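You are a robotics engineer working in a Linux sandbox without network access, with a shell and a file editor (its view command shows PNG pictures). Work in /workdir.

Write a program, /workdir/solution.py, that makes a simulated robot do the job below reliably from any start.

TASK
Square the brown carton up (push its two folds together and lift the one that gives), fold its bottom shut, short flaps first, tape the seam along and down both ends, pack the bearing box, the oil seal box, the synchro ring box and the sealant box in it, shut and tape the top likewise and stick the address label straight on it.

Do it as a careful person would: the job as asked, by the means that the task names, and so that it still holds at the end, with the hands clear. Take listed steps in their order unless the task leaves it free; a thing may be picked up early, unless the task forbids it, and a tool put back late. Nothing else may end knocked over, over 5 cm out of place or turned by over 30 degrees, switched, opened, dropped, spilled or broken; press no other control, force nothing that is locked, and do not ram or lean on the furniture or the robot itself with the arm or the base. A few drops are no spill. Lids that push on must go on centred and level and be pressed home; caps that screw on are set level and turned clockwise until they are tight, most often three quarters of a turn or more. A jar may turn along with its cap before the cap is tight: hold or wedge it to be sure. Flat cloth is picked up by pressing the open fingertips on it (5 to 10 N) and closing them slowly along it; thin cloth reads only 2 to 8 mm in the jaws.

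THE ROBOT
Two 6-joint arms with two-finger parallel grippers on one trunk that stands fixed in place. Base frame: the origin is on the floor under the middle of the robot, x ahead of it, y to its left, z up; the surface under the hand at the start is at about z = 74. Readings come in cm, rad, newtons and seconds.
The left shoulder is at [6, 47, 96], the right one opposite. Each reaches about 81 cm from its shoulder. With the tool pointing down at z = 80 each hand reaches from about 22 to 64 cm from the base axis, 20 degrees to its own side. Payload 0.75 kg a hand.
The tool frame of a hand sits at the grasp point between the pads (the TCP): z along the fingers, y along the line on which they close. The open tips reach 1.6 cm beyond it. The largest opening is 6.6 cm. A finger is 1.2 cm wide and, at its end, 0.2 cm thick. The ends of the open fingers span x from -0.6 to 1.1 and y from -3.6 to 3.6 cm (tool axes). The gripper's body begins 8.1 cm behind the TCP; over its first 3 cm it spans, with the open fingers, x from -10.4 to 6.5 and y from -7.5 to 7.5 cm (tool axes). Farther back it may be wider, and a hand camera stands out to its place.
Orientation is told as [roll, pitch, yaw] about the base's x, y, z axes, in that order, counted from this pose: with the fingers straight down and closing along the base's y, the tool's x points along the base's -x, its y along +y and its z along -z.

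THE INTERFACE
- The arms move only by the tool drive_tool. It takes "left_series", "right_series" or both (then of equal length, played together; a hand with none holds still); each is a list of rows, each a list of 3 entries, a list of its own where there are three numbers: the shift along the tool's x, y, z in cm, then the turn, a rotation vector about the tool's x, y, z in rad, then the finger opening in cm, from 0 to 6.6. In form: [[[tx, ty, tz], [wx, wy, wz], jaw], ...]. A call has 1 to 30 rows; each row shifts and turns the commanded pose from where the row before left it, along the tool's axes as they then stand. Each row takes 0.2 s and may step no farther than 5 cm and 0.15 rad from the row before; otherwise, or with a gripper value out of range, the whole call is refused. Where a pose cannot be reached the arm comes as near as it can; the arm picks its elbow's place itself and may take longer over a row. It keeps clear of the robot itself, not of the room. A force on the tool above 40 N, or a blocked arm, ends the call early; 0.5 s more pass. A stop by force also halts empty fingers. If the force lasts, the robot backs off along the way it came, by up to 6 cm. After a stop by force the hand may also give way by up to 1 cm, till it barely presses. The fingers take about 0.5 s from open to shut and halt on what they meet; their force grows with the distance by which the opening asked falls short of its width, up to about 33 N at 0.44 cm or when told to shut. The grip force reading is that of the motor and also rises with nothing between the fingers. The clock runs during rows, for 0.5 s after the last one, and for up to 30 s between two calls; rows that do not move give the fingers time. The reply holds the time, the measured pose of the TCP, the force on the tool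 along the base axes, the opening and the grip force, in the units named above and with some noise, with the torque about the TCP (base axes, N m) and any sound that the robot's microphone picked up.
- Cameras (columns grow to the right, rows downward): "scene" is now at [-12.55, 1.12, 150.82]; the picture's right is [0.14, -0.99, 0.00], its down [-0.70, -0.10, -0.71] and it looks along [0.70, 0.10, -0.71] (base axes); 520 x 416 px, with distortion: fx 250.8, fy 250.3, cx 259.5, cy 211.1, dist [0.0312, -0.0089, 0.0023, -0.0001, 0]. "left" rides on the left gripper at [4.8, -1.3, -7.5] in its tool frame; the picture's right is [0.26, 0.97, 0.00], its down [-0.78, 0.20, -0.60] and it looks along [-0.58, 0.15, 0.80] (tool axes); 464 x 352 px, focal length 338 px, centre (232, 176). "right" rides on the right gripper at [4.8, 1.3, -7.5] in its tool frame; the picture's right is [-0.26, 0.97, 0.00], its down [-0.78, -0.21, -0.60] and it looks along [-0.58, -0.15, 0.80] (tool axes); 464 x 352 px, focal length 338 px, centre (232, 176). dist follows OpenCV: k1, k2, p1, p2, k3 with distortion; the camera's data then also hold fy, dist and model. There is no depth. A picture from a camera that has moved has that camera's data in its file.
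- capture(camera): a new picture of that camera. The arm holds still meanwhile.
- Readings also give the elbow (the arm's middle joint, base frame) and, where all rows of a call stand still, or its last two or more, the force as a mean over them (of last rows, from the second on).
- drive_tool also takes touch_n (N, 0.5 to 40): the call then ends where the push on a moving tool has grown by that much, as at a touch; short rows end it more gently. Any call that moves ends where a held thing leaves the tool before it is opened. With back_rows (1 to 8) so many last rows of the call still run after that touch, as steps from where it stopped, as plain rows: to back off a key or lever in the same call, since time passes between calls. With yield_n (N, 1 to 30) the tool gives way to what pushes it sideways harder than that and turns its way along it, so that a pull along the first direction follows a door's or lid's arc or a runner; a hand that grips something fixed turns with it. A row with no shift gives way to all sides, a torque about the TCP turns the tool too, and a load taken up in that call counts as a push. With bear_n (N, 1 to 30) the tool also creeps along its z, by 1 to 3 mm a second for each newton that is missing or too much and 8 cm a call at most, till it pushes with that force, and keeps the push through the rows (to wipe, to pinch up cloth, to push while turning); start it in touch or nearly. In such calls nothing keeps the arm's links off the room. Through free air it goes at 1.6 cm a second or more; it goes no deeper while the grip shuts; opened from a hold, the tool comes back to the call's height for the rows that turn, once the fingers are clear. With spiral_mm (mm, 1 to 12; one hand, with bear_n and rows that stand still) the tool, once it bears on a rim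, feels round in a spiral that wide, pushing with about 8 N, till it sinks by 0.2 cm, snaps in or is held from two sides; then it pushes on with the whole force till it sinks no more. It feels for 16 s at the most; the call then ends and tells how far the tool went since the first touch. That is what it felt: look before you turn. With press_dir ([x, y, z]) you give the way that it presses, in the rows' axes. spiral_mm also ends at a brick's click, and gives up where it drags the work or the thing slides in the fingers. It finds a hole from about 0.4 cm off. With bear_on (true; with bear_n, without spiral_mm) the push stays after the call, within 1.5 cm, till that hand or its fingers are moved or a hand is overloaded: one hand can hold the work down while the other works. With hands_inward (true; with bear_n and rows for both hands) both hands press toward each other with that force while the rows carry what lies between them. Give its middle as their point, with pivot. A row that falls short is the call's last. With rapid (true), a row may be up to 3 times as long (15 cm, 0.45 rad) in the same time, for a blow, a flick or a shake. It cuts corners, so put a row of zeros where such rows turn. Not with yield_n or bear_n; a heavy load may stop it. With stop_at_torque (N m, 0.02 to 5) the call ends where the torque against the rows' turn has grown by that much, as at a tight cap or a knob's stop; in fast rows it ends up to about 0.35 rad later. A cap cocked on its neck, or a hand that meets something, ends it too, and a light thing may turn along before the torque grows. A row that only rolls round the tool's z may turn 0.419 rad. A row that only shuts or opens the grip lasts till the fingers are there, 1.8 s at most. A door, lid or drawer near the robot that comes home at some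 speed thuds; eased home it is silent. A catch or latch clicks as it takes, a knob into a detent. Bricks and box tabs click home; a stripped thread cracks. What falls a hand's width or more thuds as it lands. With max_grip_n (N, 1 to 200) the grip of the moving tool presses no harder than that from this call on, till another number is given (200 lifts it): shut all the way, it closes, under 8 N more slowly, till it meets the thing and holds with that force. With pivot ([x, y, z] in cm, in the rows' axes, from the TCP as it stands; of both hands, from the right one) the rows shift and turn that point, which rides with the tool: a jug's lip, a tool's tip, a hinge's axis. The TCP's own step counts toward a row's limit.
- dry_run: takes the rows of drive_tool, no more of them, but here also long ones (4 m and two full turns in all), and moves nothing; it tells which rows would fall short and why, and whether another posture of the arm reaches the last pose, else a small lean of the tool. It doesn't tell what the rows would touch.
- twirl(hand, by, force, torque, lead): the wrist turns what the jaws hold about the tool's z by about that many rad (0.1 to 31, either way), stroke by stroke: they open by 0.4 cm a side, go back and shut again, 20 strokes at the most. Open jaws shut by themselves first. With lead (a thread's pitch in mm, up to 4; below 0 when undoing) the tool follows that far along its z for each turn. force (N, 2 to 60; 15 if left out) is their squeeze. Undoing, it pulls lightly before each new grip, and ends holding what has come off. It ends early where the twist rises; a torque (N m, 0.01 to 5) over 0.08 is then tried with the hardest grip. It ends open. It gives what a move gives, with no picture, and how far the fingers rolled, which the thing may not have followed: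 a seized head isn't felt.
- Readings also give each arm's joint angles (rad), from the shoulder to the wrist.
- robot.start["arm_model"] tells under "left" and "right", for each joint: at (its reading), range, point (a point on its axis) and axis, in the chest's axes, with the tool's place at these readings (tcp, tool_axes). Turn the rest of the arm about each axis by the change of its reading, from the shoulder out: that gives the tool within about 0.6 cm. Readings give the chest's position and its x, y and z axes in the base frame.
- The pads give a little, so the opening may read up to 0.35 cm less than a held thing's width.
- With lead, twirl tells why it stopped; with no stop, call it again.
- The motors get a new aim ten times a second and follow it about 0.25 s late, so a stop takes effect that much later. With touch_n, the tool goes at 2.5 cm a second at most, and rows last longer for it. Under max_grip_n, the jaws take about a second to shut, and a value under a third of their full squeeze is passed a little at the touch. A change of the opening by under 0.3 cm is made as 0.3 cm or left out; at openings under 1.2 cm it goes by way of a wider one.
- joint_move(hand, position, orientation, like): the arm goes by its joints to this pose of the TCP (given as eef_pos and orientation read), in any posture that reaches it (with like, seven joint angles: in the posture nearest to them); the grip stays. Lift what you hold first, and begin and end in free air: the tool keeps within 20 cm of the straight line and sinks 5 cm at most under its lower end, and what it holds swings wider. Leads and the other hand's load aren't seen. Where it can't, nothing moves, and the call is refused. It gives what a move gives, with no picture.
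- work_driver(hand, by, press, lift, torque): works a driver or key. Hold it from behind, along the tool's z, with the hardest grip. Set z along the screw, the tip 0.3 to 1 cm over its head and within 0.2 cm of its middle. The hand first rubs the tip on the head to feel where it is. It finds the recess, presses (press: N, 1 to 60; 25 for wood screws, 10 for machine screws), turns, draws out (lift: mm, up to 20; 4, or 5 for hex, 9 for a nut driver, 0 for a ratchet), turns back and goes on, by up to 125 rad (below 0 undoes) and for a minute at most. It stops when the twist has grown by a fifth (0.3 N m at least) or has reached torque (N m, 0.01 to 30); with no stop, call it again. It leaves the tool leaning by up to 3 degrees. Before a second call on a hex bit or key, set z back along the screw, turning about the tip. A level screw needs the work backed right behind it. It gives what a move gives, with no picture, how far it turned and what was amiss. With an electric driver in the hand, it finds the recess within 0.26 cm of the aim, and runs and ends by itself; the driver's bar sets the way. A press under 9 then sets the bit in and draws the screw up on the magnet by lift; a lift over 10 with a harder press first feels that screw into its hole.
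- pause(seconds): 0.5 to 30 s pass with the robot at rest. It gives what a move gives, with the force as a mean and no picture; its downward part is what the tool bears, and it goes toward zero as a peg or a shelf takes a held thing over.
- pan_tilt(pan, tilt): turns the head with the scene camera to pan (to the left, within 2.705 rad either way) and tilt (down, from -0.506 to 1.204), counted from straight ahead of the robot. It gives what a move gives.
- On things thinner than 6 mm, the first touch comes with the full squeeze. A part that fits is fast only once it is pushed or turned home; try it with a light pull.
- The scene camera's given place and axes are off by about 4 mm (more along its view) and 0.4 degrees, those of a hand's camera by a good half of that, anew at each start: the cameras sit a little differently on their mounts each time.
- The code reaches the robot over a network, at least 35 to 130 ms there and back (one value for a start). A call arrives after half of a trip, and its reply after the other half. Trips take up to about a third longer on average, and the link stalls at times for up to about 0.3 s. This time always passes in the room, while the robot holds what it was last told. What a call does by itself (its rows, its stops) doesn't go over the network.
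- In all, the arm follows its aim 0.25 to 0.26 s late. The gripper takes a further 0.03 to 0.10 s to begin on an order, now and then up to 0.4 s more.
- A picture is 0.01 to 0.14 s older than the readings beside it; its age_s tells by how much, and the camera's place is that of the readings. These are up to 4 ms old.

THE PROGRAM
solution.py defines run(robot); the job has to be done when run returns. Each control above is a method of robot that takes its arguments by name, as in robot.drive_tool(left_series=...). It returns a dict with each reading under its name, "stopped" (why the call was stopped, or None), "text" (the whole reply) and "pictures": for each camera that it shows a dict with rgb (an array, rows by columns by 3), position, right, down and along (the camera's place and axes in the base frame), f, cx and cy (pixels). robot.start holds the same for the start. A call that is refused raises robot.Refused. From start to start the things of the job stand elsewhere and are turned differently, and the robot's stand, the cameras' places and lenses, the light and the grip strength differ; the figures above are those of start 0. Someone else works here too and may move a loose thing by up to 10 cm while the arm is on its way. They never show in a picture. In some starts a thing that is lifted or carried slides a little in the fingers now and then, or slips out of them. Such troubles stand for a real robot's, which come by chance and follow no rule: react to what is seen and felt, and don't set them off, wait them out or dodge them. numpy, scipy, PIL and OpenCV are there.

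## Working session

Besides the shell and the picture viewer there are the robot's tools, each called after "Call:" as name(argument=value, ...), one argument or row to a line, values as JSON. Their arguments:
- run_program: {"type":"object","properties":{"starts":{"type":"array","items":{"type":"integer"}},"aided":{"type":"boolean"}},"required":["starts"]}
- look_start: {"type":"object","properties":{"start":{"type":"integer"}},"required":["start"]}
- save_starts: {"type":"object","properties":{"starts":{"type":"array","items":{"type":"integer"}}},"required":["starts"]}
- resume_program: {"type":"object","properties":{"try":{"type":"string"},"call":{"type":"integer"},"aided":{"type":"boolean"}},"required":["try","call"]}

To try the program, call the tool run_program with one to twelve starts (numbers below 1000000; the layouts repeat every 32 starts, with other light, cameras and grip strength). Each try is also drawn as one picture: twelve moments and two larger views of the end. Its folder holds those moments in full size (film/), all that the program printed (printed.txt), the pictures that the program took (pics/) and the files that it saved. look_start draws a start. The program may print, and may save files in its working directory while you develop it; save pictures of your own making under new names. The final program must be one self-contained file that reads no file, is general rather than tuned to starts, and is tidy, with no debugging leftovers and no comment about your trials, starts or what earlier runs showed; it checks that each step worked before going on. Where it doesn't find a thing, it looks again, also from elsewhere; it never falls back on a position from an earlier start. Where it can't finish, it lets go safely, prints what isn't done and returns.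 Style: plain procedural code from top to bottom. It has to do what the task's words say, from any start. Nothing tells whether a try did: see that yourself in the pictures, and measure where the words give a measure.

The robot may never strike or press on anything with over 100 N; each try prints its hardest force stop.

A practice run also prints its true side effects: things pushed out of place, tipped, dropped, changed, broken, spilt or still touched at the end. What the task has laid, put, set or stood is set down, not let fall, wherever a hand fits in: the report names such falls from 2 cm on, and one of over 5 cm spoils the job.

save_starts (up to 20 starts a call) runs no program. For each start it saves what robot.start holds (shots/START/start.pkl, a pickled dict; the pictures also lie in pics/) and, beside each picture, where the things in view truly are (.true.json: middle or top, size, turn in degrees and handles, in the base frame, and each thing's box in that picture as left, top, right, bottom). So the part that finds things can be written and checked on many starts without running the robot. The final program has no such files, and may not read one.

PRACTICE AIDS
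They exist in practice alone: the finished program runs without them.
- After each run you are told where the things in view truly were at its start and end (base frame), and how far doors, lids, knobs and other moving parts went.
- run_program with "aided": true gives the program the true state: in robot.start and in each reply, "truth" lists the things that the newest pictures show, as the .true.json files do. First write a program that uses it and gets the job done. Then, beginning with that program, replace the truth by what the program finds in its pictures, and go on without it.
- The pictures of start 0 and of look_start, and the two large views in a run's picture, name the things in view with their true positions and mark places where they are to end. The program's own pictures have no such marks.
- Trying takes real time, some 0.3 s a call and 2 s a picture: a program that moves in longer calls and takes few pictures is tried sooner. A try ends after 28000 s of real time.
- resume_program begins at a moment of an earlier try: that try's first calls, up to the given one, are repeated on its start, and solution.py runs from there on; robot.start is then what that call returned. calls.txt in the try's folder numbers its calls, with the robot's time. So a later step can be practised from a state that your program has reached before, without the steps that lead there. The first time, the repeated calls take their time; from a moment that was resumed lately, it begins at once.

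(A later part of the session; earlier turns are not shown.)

```bash
cd /workdir; wc -l src/*.py; cat src/d_flaps.py
```

```text
  396 src/a_core.py
  353 src/b_see.py
  181 src/b_things.py
  177 src/c_open.py
  265 src/d_flaps.py
  202 src/e_tape.py
  138 src/f_pack.py
  112 src/g_label.py
   62 src/h_job.py
  109 src/z_dbg.py
 1995 total


# ---------------------------------------------------------------- standing the carton up and turning it over
# A standing carton is given by its middle and by f, the level direction of its length, away from the robot.

WORK_YAW = 0.06
SQUARE = (72, 108)


def free_place(y=-11.0):
    """The place nearest to a wanted y where the carton stands clear of the board, the feeder and the tape gun."""
    places = np.array([(41.2, y + d, TABLE) for d in sorted(np.arange(-20, 20, 0.5), key=abs)])
    rim = np.array([(x, y, 0) for x in np.arange(-12, 13, 2) for y in (-8, 0, 8)] + [(x, y, 0) for x in (16, 20) for y in (-3, 3)])
    room = plan_distance(places[:, None] + rim, *NEIGHBOURS).min(1)
    return places[np.minimum(room, 2.5).argmax()]


def pinch_flap(pose, approach, opening=5.0):
    """Come up to a flap's edge with the right hand and take hold of it."""
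    p, R = pose
    travel('right', (p + approach, R, opening))
    confirm_carton()
    steer('right', [(p + 0.7 * approach, R), pose])
    set_jaw('right', 0)
    #D rep('pinch', 'right')


def lower_carton():
    """Let the carton, which hangs in the right hand about 1.5 cm over the table, down till it stands, and let go."""
    correct('right')
    p, R = state['goal']['right']
    feel_table('right', (p - 1.5 * UP, R), (0.8,))
    #D brief('down', 'right')
    set_jaw('right', 4.0)
    move(right=shifted('right', 7 * UP))


def standing_up(skew):
    """Poses that come up to the lying tube's upper bottom flap, so far askew, and stand the tube at the work place."""
    A, u, angle = tube_pose()
    v, reach, place = np.cross(UP, u), HEIGHT / 2 + FLAP, free_place()
    axes = lambda share: tilted(v, 1.3 * (1 - share), -np.pi / 2) @ turn((0, 1, 0), skew)
    grip = (WIDTH * np.sin(angle) + 1.5 * CARD) * UP + WIDTH * np.cos(angle) * u - (2 * reach - 1.9) * v
    edge, turning = A + LENGTH / 2 * u + reach * v, place - vec(1, 7, 0)
    route = [(edge + grip - 6.5 * axes(0)[:, 2], axes(0))]
    for share in np.linspace(0, 1, 7):
        pivot = edge + share * (turning - (WIDTH / 2 + CARD) * v - edge) + 1.5 * min(1, 2 * share) * UP
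        route.append((pivot + turn(-u, share * np.pi / 2) @ grip, axes(share)))
    p, R = route[-1]
    for share in np.linspace(0, 1, 7)[1:]:
        Q = turn(UP, min(1, 1.2 * share) * (WORK_YAW - np.pi / 2 - bearing(v)))
        route.append((turning + share ** 4 * (place - turning) + Q @ (p - turning), Q @ R))
    return route


def stand_up():
    """Take the square tube by its upper bottom flap and stand it on its top flaps at the work place."""
    see_carton(HANDS, walls=(60, 110))
    skew = max((0, -0.2, 0.2, -0.4, 0.4, -0.6), key=lambda skew: min(comfort('right', standing_up(skew)), 0.15) - 0.05 * abs(skew))
    route = standing_up(skew)
    #D print('skew', skew, comfort('right', route).round(2))
    pinch_flap(route[1], route[0][0] - route[1][0])
    move(10, right=route[2:])
    lower_carton()
    expect_carton(attitude=STANDING, place=free_place(), yaw=WORK_YAW, walls=90)
    park('right')
    see_carton(HANDS, walls=SQUARE)


def clamping(hand, middle, f, out, ahead, up, roll):
    """An open hand, level, with its fingertips so far out from a long wall of the standing carton."""
    toward = -SIDE[hand] * np.cross(UP, f)
    R = frame(toward, np.cross(UP, toward)) @ turn(UP, -SIDE[hand] * np.radians(roll)) @ turn((0, 1, 0), 0.07)
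    return tip_at(middle + (1.3 + up) * UP + (ahead - 3.3) * f - (WIDTH / 2 + CARD + out) * toward, R, OPEN)


def tip_on_end():
    """Lift the carton between both hands and set it on its far end, with the open top toward the robot."""
    def both(speed, *place):
        move(speed, **{hand: clamping(hand, middle, f, *place) for hand in HANDS})
        for hand in HANDS:
            correct(hand, [np.cross(UP, f)], 0.7)
        #D brief(str(place), *HANDS)

    see_carton(HANDS)
    middle, f = carton_pose()
    ahead = np.clip(49.5 - middle[0], 5, 10)
    for hand in HANDS:
        travel(hand, clamping(hand, middle, f, 4, 0, 6, 0))
    confirm_carton()
    both(10, 3, 0, 0, 0)
    both(10, 0.3, 0, 0, 0)
    state['trim']['left'][:3] -= 1.5 * f
    state['trim']['right'][:3] -= 0.7 * f
    both(5, -3, 0, 0, 0)
    for place in ((0, 4, 0), (0, 8, 0), (ahead / 2, 8, 45), (ahead, 6, 90)):
        both(8, -3, *place)
    for up in (2, -0.3, -1.0):
        both(5, -3, ahead, up, 90)
    for hand in HANDS:
        state['trim'][hand] *= 0.5
    both(5, 0, ahead, 0, 90)
    both(8, 4, ahead, 1.5, 90)
    both(12, 4, ahead, 16, 90)
    expect_carton(attitude=ON_END, place=state['carton']['place'] + (ahead - 4) * f, lower=90, **dict.fromkeys(FLAP_NAMES, 0))
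    see_carton(HANDS)


def set_upright():
    """Take the carton, which stands on its end, by its right flap and roll it on to its bottom."""
    see_carton(HANDS)
    middle, f = carton_pose()
    n, place = np.cross(UP, f), free_place(-21)
    R = tilted(f, 1.22)
    grip = middle - (HEIGHT / 2 + FLAP - 1.9) * f - (WIDTH + CARD) / 2 * n
    pinch_flap((grip, R), -7 * R[:, 2])
    edge = level(middle) + (HEIGHT / 2 + CARD) * f + TABLE * UP
    route = []
    for share in np.linspace(0, 1, 7)[1:]:
        Q = turn(UP, -share * bearing(f)) @ turn(n, share * np.pi / 2)
        pivot = edge + share * (place - (LENGTH / 2 + CARD) * heading(0) - edge) + 1.5 * min(1, 3 * share) * UP
        route.append((pivot + Q @ (grip - edge), Q @ R))
    move(10, right=route)
    lower_carton()
    expect_carton(attitude=STANDING, place=place, yaw=0.0)
    see_carton(HANDS)


def slide_to_work_place():
    """Take the open carton by its right flap and slide it to where both hands reach it well."""
    middle, f = carton_pose()
    place, R = free_place(), tilted(f, 0.0)
    upright = -(WIDTH + CARD) / 2 * np.cross(UP, f) + (HEIGHT / 2 + FLAP - 3.0) * UP
    pinch_flap((middle + upright + 5 * np.sin(np.radians(state['carton']['right'])) * np.cross(UP, f), R), 8 * UP, OPEN)
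    Q = turn(UP, WORK_YAW - bearing(f))
    steer('right', [(level(place) + middle[2] * UP + Q @ upright, Q @ R)] * 2, 6)
    set_jaw('right', 4.0)
    move(right=shifted('right', 8 * UP))
    expect_carton(place=place, yaw=WORK_YAW)


# ---------------------------------------------------------------- folding the flaps

def on_long_flap(hand, middle, f, degrees, press, along, lead=2.3, radius=FLAP):
    """Shut fingers lying over a long flap's edge (or, with no lead, on its face) at a fold angle. Far out,
    the left ones lie askew for reach."""
    out, angle = SIDE[hand] * np.cross(UP, f), np.radians(degrees)
    R = tilted(-out, 1.1) @ turn((1, 0, 0), -0.2 * (hand == 'left' and along > 0))
    edge = (middle + along * f + (WIDTH / 2 - radius * np.sin(angle) + CARD * np.cos(angle)) * out
            + (HEIGHT / 2 + radius * np.cos(angle) + CARD * np.sin(angle) - press) * UP)
    return tip_at(edge + lead * (R[:, 2] - 0.3 * R[:, 0]) - 0.6 * R[:, 0], R, 0.0)


def crease_short_flap(name):
    """Push a short flap far in, so that it springs back only part of the way; the left hand pins the carton."""
    middle, f = carton_pose()
    end = 1 if name == 'far' else -1
    lean = min(0, state['carton']['left'])
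    pin = lambda press, degrees=lean: on_long_flap('left', middle, f, degrees, press, -6.5 * end)
    hinge = middle + end * LENGTH / 2 * f + (HEIGHT / 2 - CARD) * UP

    def at(inward, up):
        tilt = np.interp(up, (6, 8), (0.45, 0.62)) if name == 'far' else np.interp(up, (-2, 3, 9, 12), (0.28, 0.42, 0.42, 0.2))
        return tip_at(hinge - end * inward * f + up * UP, tilted(end * f, tilt, end * np.pi / 2), 0.0)

    travel('left', pin(-4.5))
    travel('right', at(-2.6, 10.2))
    confirm_carton()
    steer('left', [pin(-2.5), pin(-1.2)])
    steer('left', [pin(1.8), pin(1.8, min(lean, -6)), pin(1.8, min(lean, -6))], 5, [UP])
    steer('right', [at(-2.6, 9.3), at(-2.6, 8.3)], 12)
    #D brief('out', *HANDS)
    steer('right', [at(-2.4, 6.6), [at(0, 6), at(1.5, 5.0)], [at(3, 3.6), at(4.1, 1.6)], at(4.4, -0.5), at(4.2, -2.2), at(4.1, -2.6)])
    #D brief('deep', *HANDS)
    deep = tip('right')[2] < hinge[2] - 0.5
    state['trim']['right'][2] = 0
    move(right=[at(4.6, 4), at(5.5, 12)])
    move(left=pin(-4.5))
    need(deep, 'the %s short flap does not go in' % name)
    expect_carton(**{name: 60})


def tuck_short_flaps():
    """Hold both short flaps down with the open right hand while the left folds its long flap over them."""
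    middle, f = carton_pose()
    start = state['carton']['left']
    R = tilted(heading(bearing(f) + 0.1), 0.62, np.pi / 2)
    top = middle + HEIGHT / 2 * UP
    holding = lambda up, far: tip_at(top + far * f - 1.6 * np.cross(UP, f) + up * UP - 3.45 * R[:, 1], R, OPEN)
    left = lambda degrees, press: on_long_flap('left', middle, f, degrees, press, 6.5)
    travel('left', left(start, -4.5))
    travel('right', holding(12, 5.7))
    confirm_carton()
    steer('left', [left(start, -2.5), left(start, -1.2)])
    steer('left', [left(start, 1.8), left(min(start, -4), 1.8)], 5, [UP])
    steer('right', [holding(8, 5.8), holding(5.5, 5.8)])
    steer('right', [holding(1.5, 5.4), holding(-0.3, 5.2)], 5)
    bear_down('right', holding(-0.5, 5.2))
    #D brief('hold', *HANDS)
    move(5, left=[left(a, 2) for a in np.linspace(start, 50, 5)[1:]])
    #D brief('left', *HANDS)
    move(8, right=holding(16, 5))
    move(5, left=[pose for pose in (left(a, 2) for a in (65, 73, 80, 85, 90)) if slack('left', *pose[:2]) > 0.02] or left(55, 2))
    #D brief('down', *HANDS)
    move(8, left=[left(70, 0), left(55, -2), left(45, -5)])
    expect_carton(left=42, far=87, near=84)


def close_long_flaps():
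    """Fold the right long flap, then the left one, whose finger ends holding both."""
    middle, f = carton_pose()
    start = state['carton']['right']
    left = lambda degrees, press: on_long_flap('left', middle, f, degrees, press, -4, 2.1)
    right = lambda degrees, press, *face: on_long_flap('right', middle, f, degrees, press, 4, *face)
    travel('left', left(42, -4.5))
    travel('right', right(start, -5))
    confirm_carton()
    steer('left', [left(42, -3), left(42, -2)])
    steer('right', [right(start, -3), right(start, -1.5)])
    move(5, left=[left(42, 1), left(50, 2)], right=[right(start, 0), right(start, 1.5)])
    move(5, right=[right(a, 2) for a in np.linspace(start, 90, 7)[1:]])
    #D brief('right', *HANDS)
    move(8, right=[right(70, 0), right(55, -2), right(50, -4.5), right(47, -4, 0, 5.7)])
    move(5, right=[right(a, press, 0, 5.7) for a, press in ((47, 0.5), (60, 1.2), (75, 1.5), (90, 1.5))])
    #D brief('face', *HANDS)
    move(5, left=[left(a, press) for a, press in ((60, 2), (75, 2.5), (90, 4))])
    #D brief('both', *HANDS)
    move(8, right=right(90, -8, 0, 5))
    bear_down('left', left(90, -0.3))
    #D brief('held', 'left')
    expect_carton(left=88, right=88, far=90, near=90)


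def see_flaps(**short_flaps):
    park('right')
    if state['carton']['left'] < 60:
        short_flaps['far'] = (-15, 90)
    see_carton(HANDS, walls=SQUARE, left=(-40, 90), right=(-40, 90), **short_flaps)
    return state['carton']


def off_work_place():
    carton = state['carton']
    return np.linalg.norm(carton['place'] - free_place()) > 2.5 or abs(carton['yaw'] - WORK_YAW) > 0.11


def fold_flaps():
    """Shut the upper flaps, the short ones first; the left hand stays on the long ones."""
    see_flaps()
    for _ in range(2):
        if off_work_place() and state['carton']['right'] < 25:
            slide_to_work_place()
            see_flaps()
    if state['carton']['left'] < 25:
        for name in ('far', 'near'):
            if state['carton'][name] < 40:
                crease_short_flap(name)
                need(see_flaps()[name] > 40, 'the %s short flap does not stay folded' % name)
        tuck_short_flaps()
        carton = see_flaps(near=(55, 90))
        need(carton['left'] > 25 and min(carton['far'], carton['near']) > 70, 'the short flaps do not stay under the long one')
    close_long_flaps()
    see_carton(right=(30, 90))
    need(state['carton']['right'] > 70, 'the long flaps do not stay shut')
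    expect_carton(right=88)
```

```bash
cd /workdir; cat src/a_core.py
```

```text
"""Erect, tape, pack, close and label a carton with a two-armed robot. Lengths in cm, angles in rad."""
import cv2
import numpy as np
from scipy import ndimage, optimize
from scipy.spatial.transform import Rotation

TABLE = 74.0
UP = np.array([0.0, 0.0, 1.0])
HANDS = ('left', 'right')
SIDE = {'left': 1, 'right': -1}

# The arms
SHOULDER = {'left': np.array([6.0, 47.0, 96.0]), 'right': np.array([6.0, -47.0, 96.0])}
UPPER_ARM, FOREARM, WRIST_TO_TCP, ELBOW_KINK = 30.59, 30.0, 20.0, 0.196
TCP_TO_TIP = 1.6
OPEN = 6.6
POINTING_DOWN = np.diag([-1.0, 1.0, -1.0])
# Balls that cover a hand, in tool axes: x, y, z, radius
HAND_BALLS = np.array([[0, s * y, z, r] for s in (-1, 1) for y, z, r in
                       ((0.3, 0.6, 1.0), (3.3, 0.6, 1.0), (1.5, -2, 1.6), (4.0, -2, 1.6), (2, -5.5, 2.3),
                        (4.8, -5.5, 2.3), (2, -10.3, 3.0), (5.4, -10.3, 3.0))]
                      + [[-8, 0, -11, 3.0], [-4.5, 0, -13.5, 3.0], [4.8, 0, -9, 2.2], [0, 0, -15, 3.8], [0, 0, -20, 3.8]])
# Edges of the left arm's foot on the robot's base, as x, y of both ends
BASE_TOP, BASE_COLOUR = 83.3, np.array([1.0, 1.0, 1.04])
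ARM_FOOT = np.array([[2.5, 37.25, 9.5, 37.25], [10.75, 37.55, 15.35, 42.15], [1.5, 37.8, -2.1, 41.4],
                     [3.7, 41.25, 8.3, 41.25], [9.2, 41.5, 12.2, 44.5], [3.1, 41.8, 0.9, 44.0]])

# The carton, measured between its creases
LENGTH, WIDTH, HEIGHT, FLAP, CARD = 22.0, 15.0, 10.1, 7.5, 0.35

state = {}


class Failed(Exception):
    """A step can't be done; the message says which."""


class Again(Failed):
    """A step has not worked, but may when it is begun anew."""


def need(condition, trouble):
    if not condition:
        raise Again(trouble)


# ---------------------------------------------------------------- geometry

def vec(*values):
    return np.array(values, float)


def unit(v):
    return np.asarray(v, float) / np.linalg.norm(v)


def level(v):
    return np.asarray(v, float) * (1, 1, 0)


def heading(angle):
    return vec(np.cos(angle), np.sin(angle), 0)


def bearing(v):
    return np.arctan2(v[1], v[0])


def wrap(angle, period=2 * np.pi):
    return (angle + period / 2) % period - period / 2


def turn(axis, angle):
    return Rotation.from_rotvec(unit(axis) * angle).as_matrix()


def rotvec(R):
    return Rotation.from_matrix(R).as_rotvec()


def frame(z, y):
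    z = unit(z)
    y = unit(y - z * (y @ z))
    return np.stack([np.cross(y, z), y, z], 1)


def tilted(toward, tilt, roll=0.0):
    """Tool axes with the fingers tilted from straight down toward a level direction, closing level at roll 0."""
    return frame(-UP * np.cos(tilt) + toward * np.sin(tilt), np.cross(UP, toward)) @ turn(UP, roll)


def tip_at(point, R, *jaw):
    """The pose that has the middle of the fingertips at a point."""
    return (np.asarray(point, float) - TCP_TO_TIP * R[:, 2], R) + jaw


# ---------------------------------------------------------------- kinematics

def joints_for(hand, p, R, flip=False):
    """Waist, shoulder, elbow and three wrist angles for a pose."""
    wrist = p - WRIST_TO_TCP * R[:, 2] - SHOULDER[hand]
    bend = np.arccos(np.clip((wrist @ wrist - UPPER_ARM ** 2 - FOREARM ** 2) / (2 * UPPER_ARM * FOREARM), -1, 1))
    lean = (np.arctan2(np.hypot(*wrist[:2]), wrist[2])
            - np.arctan2(FOREARM * np.sin(bend), UPPER_ARM + FOREARM * np.cos(bend)))
    M = (turn(UP, bearing(wrist)) @ turn((0, 1, 0), lean + bend)).T @ R
    twist, pitch, roll = np.arctan2(M[1, 2], M[0, 2]), np.arccos(np.clip(M[2, 2], -1, 1)), np.arctan2(M[2, 1], -M[2, 0])
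    if flip:
        twist, pitch, roll = wrap(twist + np.pi), -pitch, wrap(roll + np.pi)
    return vec(bearing(wrist), lean - ELBOW_KINK, bend + ELBOW_KINK, twist, pitch, roll)


def slack(hand, p, R, flip=False):
    """How far a pose is inside the joint ranges; below 0 it is out of reach."""
    q = joints_for(hand, p, R, flip)
    return min(1.2 - q[1], q[2] - 0.55, 3.0 - q[2], 3.05 - abs(q[3]), 2.15 - q[4], q[4] + 1.8, 3.05 - abs(q[5]))


def comfort(hand, poses, flip=False):
    """How far a series of poses keeps from the joints' limits, and from making a joint jump."""
    q = np.array([joints_for(hand, *pose[:2], flip) for pose in poses])
    return min(min(slack(hand, *pose[:2], flip) for pose in poses), 0.3 * (1.3 - np.abs(np.diff(q, axis=0)).max()))


def arm_at(hand, q):
    """TCP, tool axes and the forearm's direction for rows of joint angles."""
    q = np.atleast_2d(q)
    upper = Rotation.from_euler('ZY', np.stack([q[:, 0], q[:, 1] + ELBOW_KINK], 1)).as_matrix()
    fore = Rotation.from_euler('ZY', np.stack([q[:, 0], q[:, 1] + q[:, 2]], 1)).as_matrix()
    R = fore @ Rotation.from_euler('ZYZ', q[:, 3:]).as_matrix()
    p = SHOULDER[hand] + UPPER_ARM * upper[:, :, 2] + FOREARM * fore[:, :, 2] + WRIST_TO_TCP * R[:, :, 2]
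    return p, R, fore[:, :, 2]


def arm_balls(hand, q):
    """Centres (rows by balls by 3) and radii of balls that cover the hand and forearm."""
    p, R, fore = arm_at(hand, q)
    centres = p[:, None] + np.einsum('nij,kj->nki', R, HAND_BALLS[:, :3])
    forearm = centres[:, -1:] - fore[:, None] * vec(6, 12, 18, 24, 30)[:, None]
    return np.concatenate([centres, forearm], 1), np.r_[HAND_BALLS[:, 3], [3.6] * 5]


def plan_distance(points, *names):
    """How far points are from the nearest of some obstacles, seen from above."""
    return np.min([np.linalg.norm(np.maximum(np.abs(level(points - middle) @ axes) - np.asarray(size) / 2, 0), axis=-1)
                   for middle, axes, size in map(state['obstacles'].get, names)], 0)


def clearance(hand, q):
    """For rows of joint angles, the least distance to the furniture, the things and the other arm."""
    centres, radii = arm_balls(hand, q)
    nearest = np.full(len(centres), 99.0)
    for middle, axes, size in state['obstacles'].values():
        outside = np.abs((centres - middle) @ axes) - np.asarray(size) / 2
        distance = np.linalg.norm(np.maximum(outside, 0), axis=2) + np.minimum(outside.max(2), 0)
        nearest = np.minimum(nearest, (distance - radii).min(1))
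    others, other_radii = arm_balls(other(hand), joints(other(hand)))
    between = np.linalg.norm(centres[:, :, None] - others[0], axis=3) - radii[:, None] - other_radii
    return np.minimum(nearest, between.min((1, 2)))


# ---------------------------------------------------------------- readings

def other(hand):
    return 'left' if hand == 'right' else 'right'


def measured(hand):
    reply = state['reply']
    return (np.array(reply[hand + '_eef_pos'], float),
            Rotation.from_euler('xyz', reply[hand + '_orientation']).as_matrix() @ POINTING_DOWN)


def tip(hand):
    p, R = measured(hand)
    return p + TCP_TO_TIP * R[:, 2]


def gap(hand):
    return state['reply'][hand + '_finger_gap']


def joints(hand):
    q = state['reply'][hand + '_joint angles']
    sign = -SIDE[hand]
    return vec(sign * q[0], q[1], q[3], sign * q[4], q[5], sign * q[6])


# ---------------------------------------------------------------- motion
# For each hand, 'goal' is the pose wanted, 'trim' the shift and turn added to it against sag and
# friction, and 'aim' the pose that the robot was last told.

def begin(robot):
    state.update(robot=robot, reply=robot.start, goal={}, aim={}, trim={}, heard='', jaw={h: OPEN for h in HANDS})
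    state.update({'camera error': np.zeros(6), 'white balance': {camera: 1.0 for camera in HANDS + ('scene',)}})
    state['obstacles'] = {'table': (vec(60, 0, TABLE - 10), np.eye(3), (200, 300, 20)),
                          'robot base': (vec(-2.2, 0, 73.3), np.eye(3), (40, 120, 20)),
                          'leaflet and wall': (vec(92, 0, 90), np.eye(3), (40, 300, 32))}
    for hand in HANDS:
        restart(hand, measured(hand))


def restart(hand, pose):
    state['goal'][hand] = state['aim'][hand] = pose
    state['trim'][hand] = np.zeros(6)


def drive(paths, **options):
    """Play rows of (position, axes, opening) for one hand or both; returns why the robot stopped, if it did."""
    for first in range(0, max(map(len, paths.values())), 30):
        series = {}
        for hand, path in paths.items():
            rows = []
            for p1, R1, jaw in path[first:first + 30]:
                p, R = state['aim'][hand]
                rows.append([(R.T @ (p1 - p)).tolist(), rotvec(R.T @ R1).tolist(), float(jaw)])
                state['aim'][hand] = (p1, R1)
            series[hand + '_series'] = rows
        reply = state['reply'] = state['robot'].drive_tool(**series, **options)
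        state['heard'] += ''.join(line for line in reply['text'].splitlines() if line.startswith('heard'))
        if reply['stopped'] or 'out of reach' in reply['text']:
            for hand in paths:
                restart(hand, measured(hand))
            if reply['stopped']:
                keep_pressing([hand for hand in HANDS if hand not in paths])
            return reply['stopped'] or 'out of reach'
    return None


def keep_pressing(hands):
    """A stop lets both arms go slack; give a hand that had no part in it its push back."""
    for hand in hands:
        (p, R), (p_now, R_now) = state['aim'][hand], measured(hand)
        step = [(R_now.T @ (p - p_now) / 4).tolist(), [0.0] * 3, float(state['jaw'][hand])]
        state['aim'][hand] = (p, R_now)
        state['reply'] = state['robot'].drive_tool(**{hand + '_series': [step] * 4})
        if state['reply']['stopped']:
            for either in HANDS:
                restart(either, measured(either))


def move(speed=12.0, spin=0.6, **arguments):
    """Straight moves: left= and right= take a pose (position, axes[, opening]) or a list of them."""
    routes = {h: arguments.pop(h) for h in HANDS if h in arguments}
    routes = {h: [route] if isinstance(route, tuple) else route for h, route in routes.items()}
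    last = {h: state['aim'][h] for h in routes}
    paths = {h: [] for h in routes}
    for i in range(max(map(len, routes.values()))):
        steps = {}
        for hand, route in routes.items():
            p, R, *jaw = route[min(i, len(route) - 1)]
            state['goal'][hand], trim = (p, R), state['trim'][hand]
            state['jaw'][hand] = jaw[0] if jaw else state['jaw'][hand]
            R = Rotation.from_rotvec(trim[3:]).as_matrix() @ R
            steps[hand] = (p + trim[:3] - last[hand][0], rotvec(last[hand][1].T @ R))
        seconds = max(max(np.linalg.norm(d) / speed, np.linalg.norm(w) / spin) for d, w in steps.values())
        count = max(1, int(np.ceil(seconds / 0.2)))
        for hand, (d, w) in steps.items():
            p, R = last[hand][:2]
            paths[hand] += [(p + d * k / count, R @ Rotation.from_rotvec(w * k / count).as_matrix(), state['jaw'][hand])
                            for k in range(1, count + 1)]
            last[hand] = paths[hand][-1]
    return drive(paths, **arguments)


def correct(hand, pressing=(), gain=0.8):
    """Add what the hand misses its goal by to its trim, except along the directions in which it presses."""
    (p, R), (p_now, R_now) = state['goal'][hand], measured(hand)
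    miss = p - p_now
    for direction in pressing:
        miss = miss - direction * (miss @ direction)
    limit = np.repeat([6.5, 0.15], 3)
    state['trim'][hand] = np.clip(state['trim'][hand] + gain * np.r_[miss, rotvec(R @ R_now.T)], -limit, limit)


def steer(hand, poses, speed=8.0, pressing=()):
    """Go through the poses one call at a time, correcting after each. Joint friction alone can stop a call, so
    a stopped one is tried once more."""
    for pose in poses:
        trim = state['trim'][hand]
        if move(speed, **{hand: pose}):
            state['trim'][hand] = trim
            if move(speed / 2, **{hand: pose}):
                return
        correct(hand, pressing)


def stand_firm(hand):
    """Let a hand that presses on something push back against what moves it aside."""
    if np.linalg.norm(level(measured(hand)[0] - state['goal'][hand][0])) > 0.25:
        correct(hand, [UP], 1.0)
        move(5, **{hand: state['goal'][hand]})


def bear_down(hand, pose):
    """Keep the push that the hand exerts, and add to it till the hand is down at the pose."""
    state['trim'][hand][:3] = state['aim'][hand][0] - pose[0]
    for _ in range(4):
        move(5, **{hand: pose})
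        if measured(hand)[0][2] < pose[0][2] + 0.15:
            break
        correct(hand, gain=1.0)


def shifted(hand, by, *jaw):
    p, R = state['goal'][hand]
    return (p + by, R) + jaw


def set_jaw(hand, opening, **options):
    state['jaw'][hand] = opening
    return drive({hand: [state['aim'][hand] + (opening,)] * 4}, **options)


def joint_move(hand, q):
    """Go to joint angles along a straight line in joint space, in halves where the robot refuses the whole."""
    p, R, _ = arm_at(hand, q)
    sign = -SIDE[hand]
    like = [float(a) for a in (sign * q[0], q[1], 0.0, q[2], sign * q[3], q[4], sign * q[5])]
    try:
        state['reply'] = state['robot'].joint_move(
            hand=hand, position=p[0].tolist(), like=like,
            orientation=Rotation.from_matrix(R[0] @ POINTING_DOWN).as_euler('xyz').tolist())
    except state['robot'].Refused as refusal:
        if np.abs(q - joints(hand)).max() < 0.4:
            raise Failed('the %s arm has no way on: %s' % (hand, refusal))
        joint_move(hand, (q + joints(hand)) / 2)
        joint_move(hand, q)
        return
    restart(hand, measured(hand) if state['reply']['stopped'] else (p[0], R[0]))
    if state['reply']['stopped']:
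        keep_pressing([other(hand)])


def raised(hand, q, lift):
    """Joint angles with the tool higher up, and drawn toward the shoulder as far as that takes."""
    p, R, _ = arm_at(hand, q)
    wrist = p[0] - WRIST_TO_TCP * R[0][:, 2] + lift * UP - SHOULDER[hand]
    wrist[:2] *= min(1.0, np.sqrt(max(57.0 ** 2 - wrist[2] ** 2, 400)) / np.hypot(*wrist[:2]))
    lifted = joints_for(hand, SHOULDER[hand] + wrist + WRIST_TO_TCP * R[0][:, 2], R[0], q[4] < 0)
    if np.abs(lifted[3:] - q[3:]).max() > 1.2 or lifted[4] > 2.1 or np.abs(lifted[3:]).max() > 3.05:
        lifted[3:] = q[3:]
    return lifted


def travel(hand, pose, flip=False):
    """Go from free air to a pose in free air, lifting the way as far as it takes to pass clear of everything."""
    if slack(hand, *pose[:2], flip) < -0.1:
        raise Failed('the %s arm does not reach %s' % (hand, np.round(pose[0])))
    start, end = joints(hand), joints_for(hand, *pose[:2], flip)
    along = np.linspace(0, 1, 24)[:, None]
    at_start, at_end = clearance(hand, start)[0], clearance(hand, end)[0]
    best = None
    for first, second in sorted(((a, b) for a in range(0, 36, 7) for b in range(0, 36, 7)), key=sum):
        stops = [start] + [raised(hand, q, lift) for q, lift in ((start, first), (end, second)) if lift] + [end]
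        q = np.concatenate([a + (b - a) * along for a, b in zip(stops, stops[1:])])
        wanted = np.minimum(4.0, np.minimum(at_start - 0.5 + 6 * np.abs(q - start).max(1),
                                            at_end - 0.5 + 6 * np.abs(q - end).max(1)))
        spare = (clearance(hand, q) - wanted).min()
        if best is None or spare > best[0]:
            best = (spare, stops)
        if spare >= 0:
            break
    for q in best[1][1:]:
        joint_move(hand, q)
    if len(pose) > 2 and pose[2] != state['jaw'][hand]:
        set_jaw(hand, pose[2])


def park(hand):
    """Put a hand up at its own side, out of the way and out of the scene camera's view of the work."""
    place = vec(30, 50 * SIDE[hand], 108)
    if np.linalg.norm(measured(hand)[0] - place) > 5:
        travel(hand, (place, tilted(heading(0), 0.5)))


def viewing(hand, eye, target):
    """The most comfortable pose that has a hand's camera at one point, looking at another."""
    place, along = vec(4.8, -1.3 * SIDE[hand], -7.5), vec(-0.58, 0.15 * SIDE[hand], 0.8)
    mount = frame(along, vec(0, 1, 0))
    axes = [frame(target - eye, vec(0.6, 0.8, 0)) @ turn(UP, spin) @ mount.T for spin in np.arange(0, 6.2, 0.3)]
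    return max(((eye - R @ place, R) for R in axes),
               key=lambda pose: min(slack(hand, *pose), 0.05 * clearance(hand, joints_for(hand, *pose))[0]))


def feel_table(hand, pose, heights=(3.0, 1.5)):
    """Lower a hand to a pose that rests on the table; returns how much higher it reads there than expected."""
    p, R = pose[:2]
    steer(hand, [(p + z * UP, R) for z in heights])
    sunk = []
    for z in np.arange(heights[-1] - 0.7, -3.0, -0.5):
        height = measured(hand)[0][2]
        stopped = move(5, **{hand: (p + z * UP, R)})
        sunk.append(height - measured(hand)[0][2])
        if stopped or sunk[-1] < 0.1 and (max(sunk) > 0.25 or len(sunk) > 2):
            break
    return measured(hand)[0][2] - p[2]
```

```bash
cd /workdir; cat src/e_tape.py src/h_job.py; cat dev/o.sh
```

```text
# ---------------------------------------------------------------- taping
# state['hold'] tells how the right hand holds the gun, see grip_on_gun.

FLAT_HOLD = vec(18.4, -0.7, -0.7)


def with_gun(roller, G, *jaw):
    grip, axes = grip_on_gun(state['hold'])
    return (roller + G @ grip, G @ axes) + jaw


def gun_tipped(degrees, lift=0.0):
    """The hand's pose with the gun tipped up on its roller end by so much, and drawn in from its place meanwhile."""
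    roller, G = state['gun']
    angle, share = np.radians(degrees), min(1.0, degrees / 48)
    H = turn(UP, -share * bearing(G[:, 0])) @ G @ turn((0, 1, 0), angle) @ turn((1, 0, 0), angle)
    roller = roller + share * vec(50 - roller[0], -0.5 * (45 + roller[1]), 0)
    rest = 1.3 * np.sqrt(1 - H[2, 2] ** 2) - GUN_HALF_WIDTH + lift
    return with_gun(roller + rest * UP + GUN_HALF_WIDTH * H[:, 2], H)


def gun_over(along, up, lean=10, aside=0.0):
    """The hand's pose with the roller so far along and over the seam, and the gun leaning toward the robot."""
    (middle, f), angle = carton_pose(), np.radians(lean)
    x, y = f * np.sin(angle) - UP * np.cos(angle), f * np.cos(angle) + UP * np.sin(angle)
    roller = middle + along * f + (HEIGHT / 2 + CARD + up) * UP + aside * np.cross(UP, f)
    return with_gun(roller, np.stack([x, y, np.cross(x, y)], 1))


def carry_gun(poses, speed=8.0, pressing=()):
    for pose in poses:
        steer('right', [pose], speed, pressing)
        need(gap('right') > 1.5, 'the tape gun is not in the hand')


def watch_gun():
    """Follow the gun where it slides or swings between the pads."""
    seen = see_handle(state['hold'] + state['handle bias'])
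    if seen is not None:
        state['hold'] = seen - state['handle bias']


def lay_gun_down():
    """Tip the gun, which is reared up over its place, back on to its side and let go."""
    steer('right', [gun_tipped(degrees, 0.3) for degrees in (48, 36, 24, 12, 0)])
    set_jaw('right', 5.5)
    move(right=shifted('right', 12 * UP))
    #D print('gun back', true_of('red tape gun'))


def take_gun():
    """Grip the handle and rear the gun up on its roller, so that it doesn't swing down between the pads."""
    state.update({'hold': FLAT_HOLD, 'handle bias': np.zeros(3)})
    see_gun(['right'])
    state.setdefault('gun home', state['gun'])
    travel('right', gun_tipped(0, 11) + (5.5,))
    before = state['gun']
    see_gun(['right'])
    need(np.linalg.norm(state['gun'][0] - before[0]) < 1.5, 'the tape gun has been moved')
    if np.linalg.norm(state['goal']['right'][0] - gun_tipped(0, 11)[0]) > 3:
        travel('right', gun_tipped(0, 11))
    steer('right', [gun_tipped(0, lift) for lift in (6, 4, 1.5, 0)])
    set_jaw('right', 0)
    need(1.5 < gap('right') < 2.7, 'the hand has missed the tape gun')
    carry_gun([gun_tipped(degrees) for degrees in (12, 24, 36, 48)])
    watch_gun()
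    if state['hold'][1] > 1.3 and state.setdefault('regrips', 0) < 2:
        state['regrips'] += 1
        state['hold'][2] = state['hold'][1]
        lay_gun_down()
        raise Again('the tape gun has slid in the fingers')
    carry_gun([gun_tipped(58, 4), gun_over(9, 0, 10, -24), gun_over(14.5, -2, 10, -14)], 12)
    watch_gun()
    hold, share = see_held_gun(state['hold'])
    if share > 0.2:
        state.update({'hold': hold, 'handle bias': state['hold'] - hold})
    #D print('hold', hold, 'share %.2f' % share, 'bias', state['handle bias']); tape_st('hover')


def put_gun_back():
    state['gun'] = state.pop('gun home')
    move(10, right=[gun_over(-12, 2, 30, -18), gun_over(2, 1, 20, -28), gun_tipped(48, 5)])
    correct('right')
    state['handle bias'] = vec(0, 0.5, 0.5)
    watch_gun()
    steer('right', [gun_tipped(48, 2)])
    state['hold'][2] = state['hold'][1]
    lay_gun_down()


def roll(*places, pressing=()):
    """Take the roller through places, as gun_over has them; tells whether tape was heard to come off the roll."""
    state['heard'] = ''
    carry_gun([gun_over(*place) for place in places], 5, pressing)
    #D DBG['tape'] = DBG.get('tape', '') + ' %.0f,%.0f%s%s' % (*places[-1][:2], '+' * ('rip' in state['heard']), 'SNAP' * ('snap' in state['heard']))
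    return 'rip' in state['heard']


def tape_wall(end, heights, lean):
    """Press the roller on the far (1) or near (-1) wall till the tape sticks, and roll it on; returns how far in
    from the wall the roller is aimed."""
    f, loose = carton_pose()[1], gap('right')
    for along in np.arange(11.8, 6.5, -0.6):
        if roll((end * along, heights[0], lean), pressing=[f]) or gap('right') > loose + 0.25:
            break
        stand_firm('left')
    #D tape_st('wall')
    for up in heights:
        along -= 0.5 * (gap('right') < loose + 0.08 and along > 6.5)
        roll((end * along, up, lean), pressing=[f])
        stand_firm('left')
    #D tape_st('on')
    return end * along


def tape_top(stops):
    """Roll along the seam with the gun's weight on the roller, and with more where no tape comes off."""
    for along in stops:
        height = measured('right')[0][2] - gun_over(along + 1, 0, top_lean(along + 1))[0][2]
        if not roll((along, ROLLER_RADIUS, top_lean(along)), pressing=[UP]):
            state['trim']['right'][2] = max(-2.0, state['trim']['right'][2] - 0.4)
        if along < -11 and measured('right')[0][2] - gun_over(along, 0, top_lean(along))[0][2] < height - 0.4:
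            break
    #D tape_st('top')


def top_lean(along):
    return np.interp(along, (-10, 3, 9.5), (28, 21, 14))


def lay_tape():
    """Roll tape up the far wall, along the seam and down the near wall, while the left hand holds the carton.
    The roller would catch at the edges, so it goes round them in free air."""
    middle, f = carton_pose()
    n = np.cross(UP, f)
    roll((14.3, -4, 9, -6), (14, -5, 8))
    watch_gun()
    roll((13.4, -5, 7), (12.6, -5, 7))
    #D tape_st('beside')
    tape_wall(1, (-5, -3.7, -2.4, -1.2), 7)
    roll((12.3, -1, 7), pressing=[f])
    roll((12.3, 2.2, 10), (10, 2.4, 13))
    #D tape_st('over')
    state['trim']['right'][2] = 0
    tape_top((9.5, 8, 6, 3.5, 1))
    beside = lambda up: tip_at(middle - 3 * f + 5.8 * n + (HEIGHT / 2 + CARD + up) * UP, tilted(-n, 1.2))
    move(6, left=[shifted('left', 7 * UP), beside(7), beside(1)])
    state['trim']['left'][2] = 0
    steer('left', [beside(1)], 4, [UP])
    move(4, left=beside(-3.5))
    watch_gun()
    tape_top((-1.5, -4, -6.5, -9, -10.5, -11.5, -12.5, -13.5))
    state['trim']['right'][2] = 1.5
    roll((-14, 0.5, 34), (-14, -0.5, 45))
    watch_gun()
    roll((-13.8, -1.8, 54), (-13, -2.3, 57))
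    #D tape_st('lean')
    along = tape_wall(-1, (-2.3, -3.4, -4.5), 57)
    state['heard'] = ''
    for lean in (46, 37, 28, 22):
        if 'snap' not in state['heard']:
            roll((along + 0.5, -4.5, lean), pressing=[f])
    roll((-15, -4.5, 30), (-16.5, -4, 32, -4), (-16.5, -2, 35, -12))
    #D tape_st('away')


def tape_on(picture, points, across):
    """For points on the carton, whether they are more orange than the card on either side."""
    middle, left, right = (sample(picture['chroma'], project(picture, points + side * across)).sum(1) for side in (0, 5, -5))
    return middle - np.minimum(left, right) > 0.2


def check_tape():
    """See that the tape covers the seam and reaches down both ends."""
    see_carton(HANDS)
    middle, f = carton_pose()
    n, top = np.cross(UP, f), middle + (HEIGHT / 2 + CARD) * UP
    tail = lambda end: top + end * (LENGTH / 2 + CARD) * f - np.linspace(1.0, 2.8, 6)[:, None] * UP
    picture = look()
    seam = top + np.linspace(-10, 10, 21)[:, None] * f
    #D print('tape', [tape_on(picture, p, n).mean().round(2) for p in (seam - 0.6 * n, seam + 0.6 * n, tail(-1))])
    need(min(tape_on(picture, seam + side * n, n).mean() for side in (-0.6, 0.6)) > 0.85, 'the tape does not cover the seam')
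    need(tape_on(picture, tail(-1), n).mean() > 0.8, 'the tape does not reach down the near end')
    travel('right', viewing('right', top + 19 * f - 14 * n + 5 * UP, tail(1)[-1]) + (OPEN,))
    picture = look('right')
    #D print('far tail', [tape_on(picture, tail(1) + side * n, n).mean().round(2) for side in (-1.5, 0, 1.5)]); mark()
    need(max(tape_on(picture, tail(1) + side * n, n).mean() for side in (-1.5, 0, 1.5)) > 0.6,
         'the tape does not reach down the far end')


def shut_and_tape():
    fold_flaps()
    move(4, left=shifted('left', -1.4 * UP))
    persist(take_gun, hands=['right'])
    lay_tape()
    put_gun_back()
    move(8, left=shifted('left', 8 * UP))
    for hand in HANDS:
        park(hand)
    check_tape()


# ---------------------------------------------------------------- the job

def let_go(hand):
    """Set down what a hand holds, and lift the hand."""
    restart(hand, measured(hand))
    if state['jaw'][hand] == 0 and gap(hand) > 0.2:
        for _ in range(30):
            height = measured(hand)[0][2]
            if move(6, **{hand: shifted(hand, -1.2 * UP)}) or measured(hand)[0][2] - state['goal'][hand][0][2] > 1.0 \
                    and height - measured(hand)[0][2] < 0.3:
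                break
        set_jaw(hand, OPEN)
        restart(hand, measured(hand))
    p, R = measured(hand)
    lift = max((z for z in range(2, 12, 2) if slack(hand, p + z * UP, R, joints(hand)[4] < 0) > 0 and p[2] + z < 112), default=0)
    move(8, **{hand: (p + lift * UP, R)})


def persist(step, *arguments, hands=HANDS):
    """Do a step, beginning it anew with free hands where it hasn't worked."""
    for tries_left in (3, 2, 1, 0):
        try:
            return step(*arguments)
        except Again as trouble:
            if not tries_left:
                raise
            print('Once more, as', trouble)
            for hand in hands:
                let_go(hand)


def turn_over():
    persist(tip_on_end)
    persist(set_upright)


def run(robot):
    steps = [('finding the things', survey),
             ('squaring the carton up', square_up),
             ('standing it bottom up', stand_up),
             ('shutting and taping its bottom', shut_and_tape),
             ('turning it over', turn_over),
             ('opening its top', splay_long_flaps),
             *(('packing the ' + name, pack, name) for name in BOXES),
             ('shutting and taping its top', shut_and_tape),
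             ('putting the label on', put_label_on),
             ('pressing the label down', press_label)]
    begin(robot)
    for done, (what, *step) in enumerate(steps):
        #D if done < FIRST: continue
        #D if done > LAST: return print('ENDED EARLY as asked')
        try:
            #D mark('%d %s' % (done, what))
            persist(*step)
        except (Failed, robot.Refused) as trouble:
            for hand in HANDS:
                let_go(hand)
            print('Stopped, as %s. Not done: %s.' % (trouble, ', '.join(step[0] for step in steps[done:])))
            return
    print('The job is done.')
#!/bin/bash
# o.sh run start...: compact out.txt; env F=first line regex, X=exclude, G=include, W=width, N=max lines
for s in "${@:2}"; do echo "== $s"; sed -n "/${F:-MARK}/,\$p" /workdir/runs/$(printf %03d $1)_start$s/out.txt | sed -E 's/ +/ /g; s/\[ /[/g; s/ \]/]/g; s/drive_tool stopped in //; s/the force on the tool passed its limit at//; s/\(the readings.*//; s/Not done:.*//; s/ up -?0\/-?(90|0)//; s/share //; s/\. / /g; s/\.\]/]/g' | grep -Ev "${X:-zzzz}" | grep -E "${G:-.}" | cut -c1-${W:-150} | head -${N:-200}; done
```

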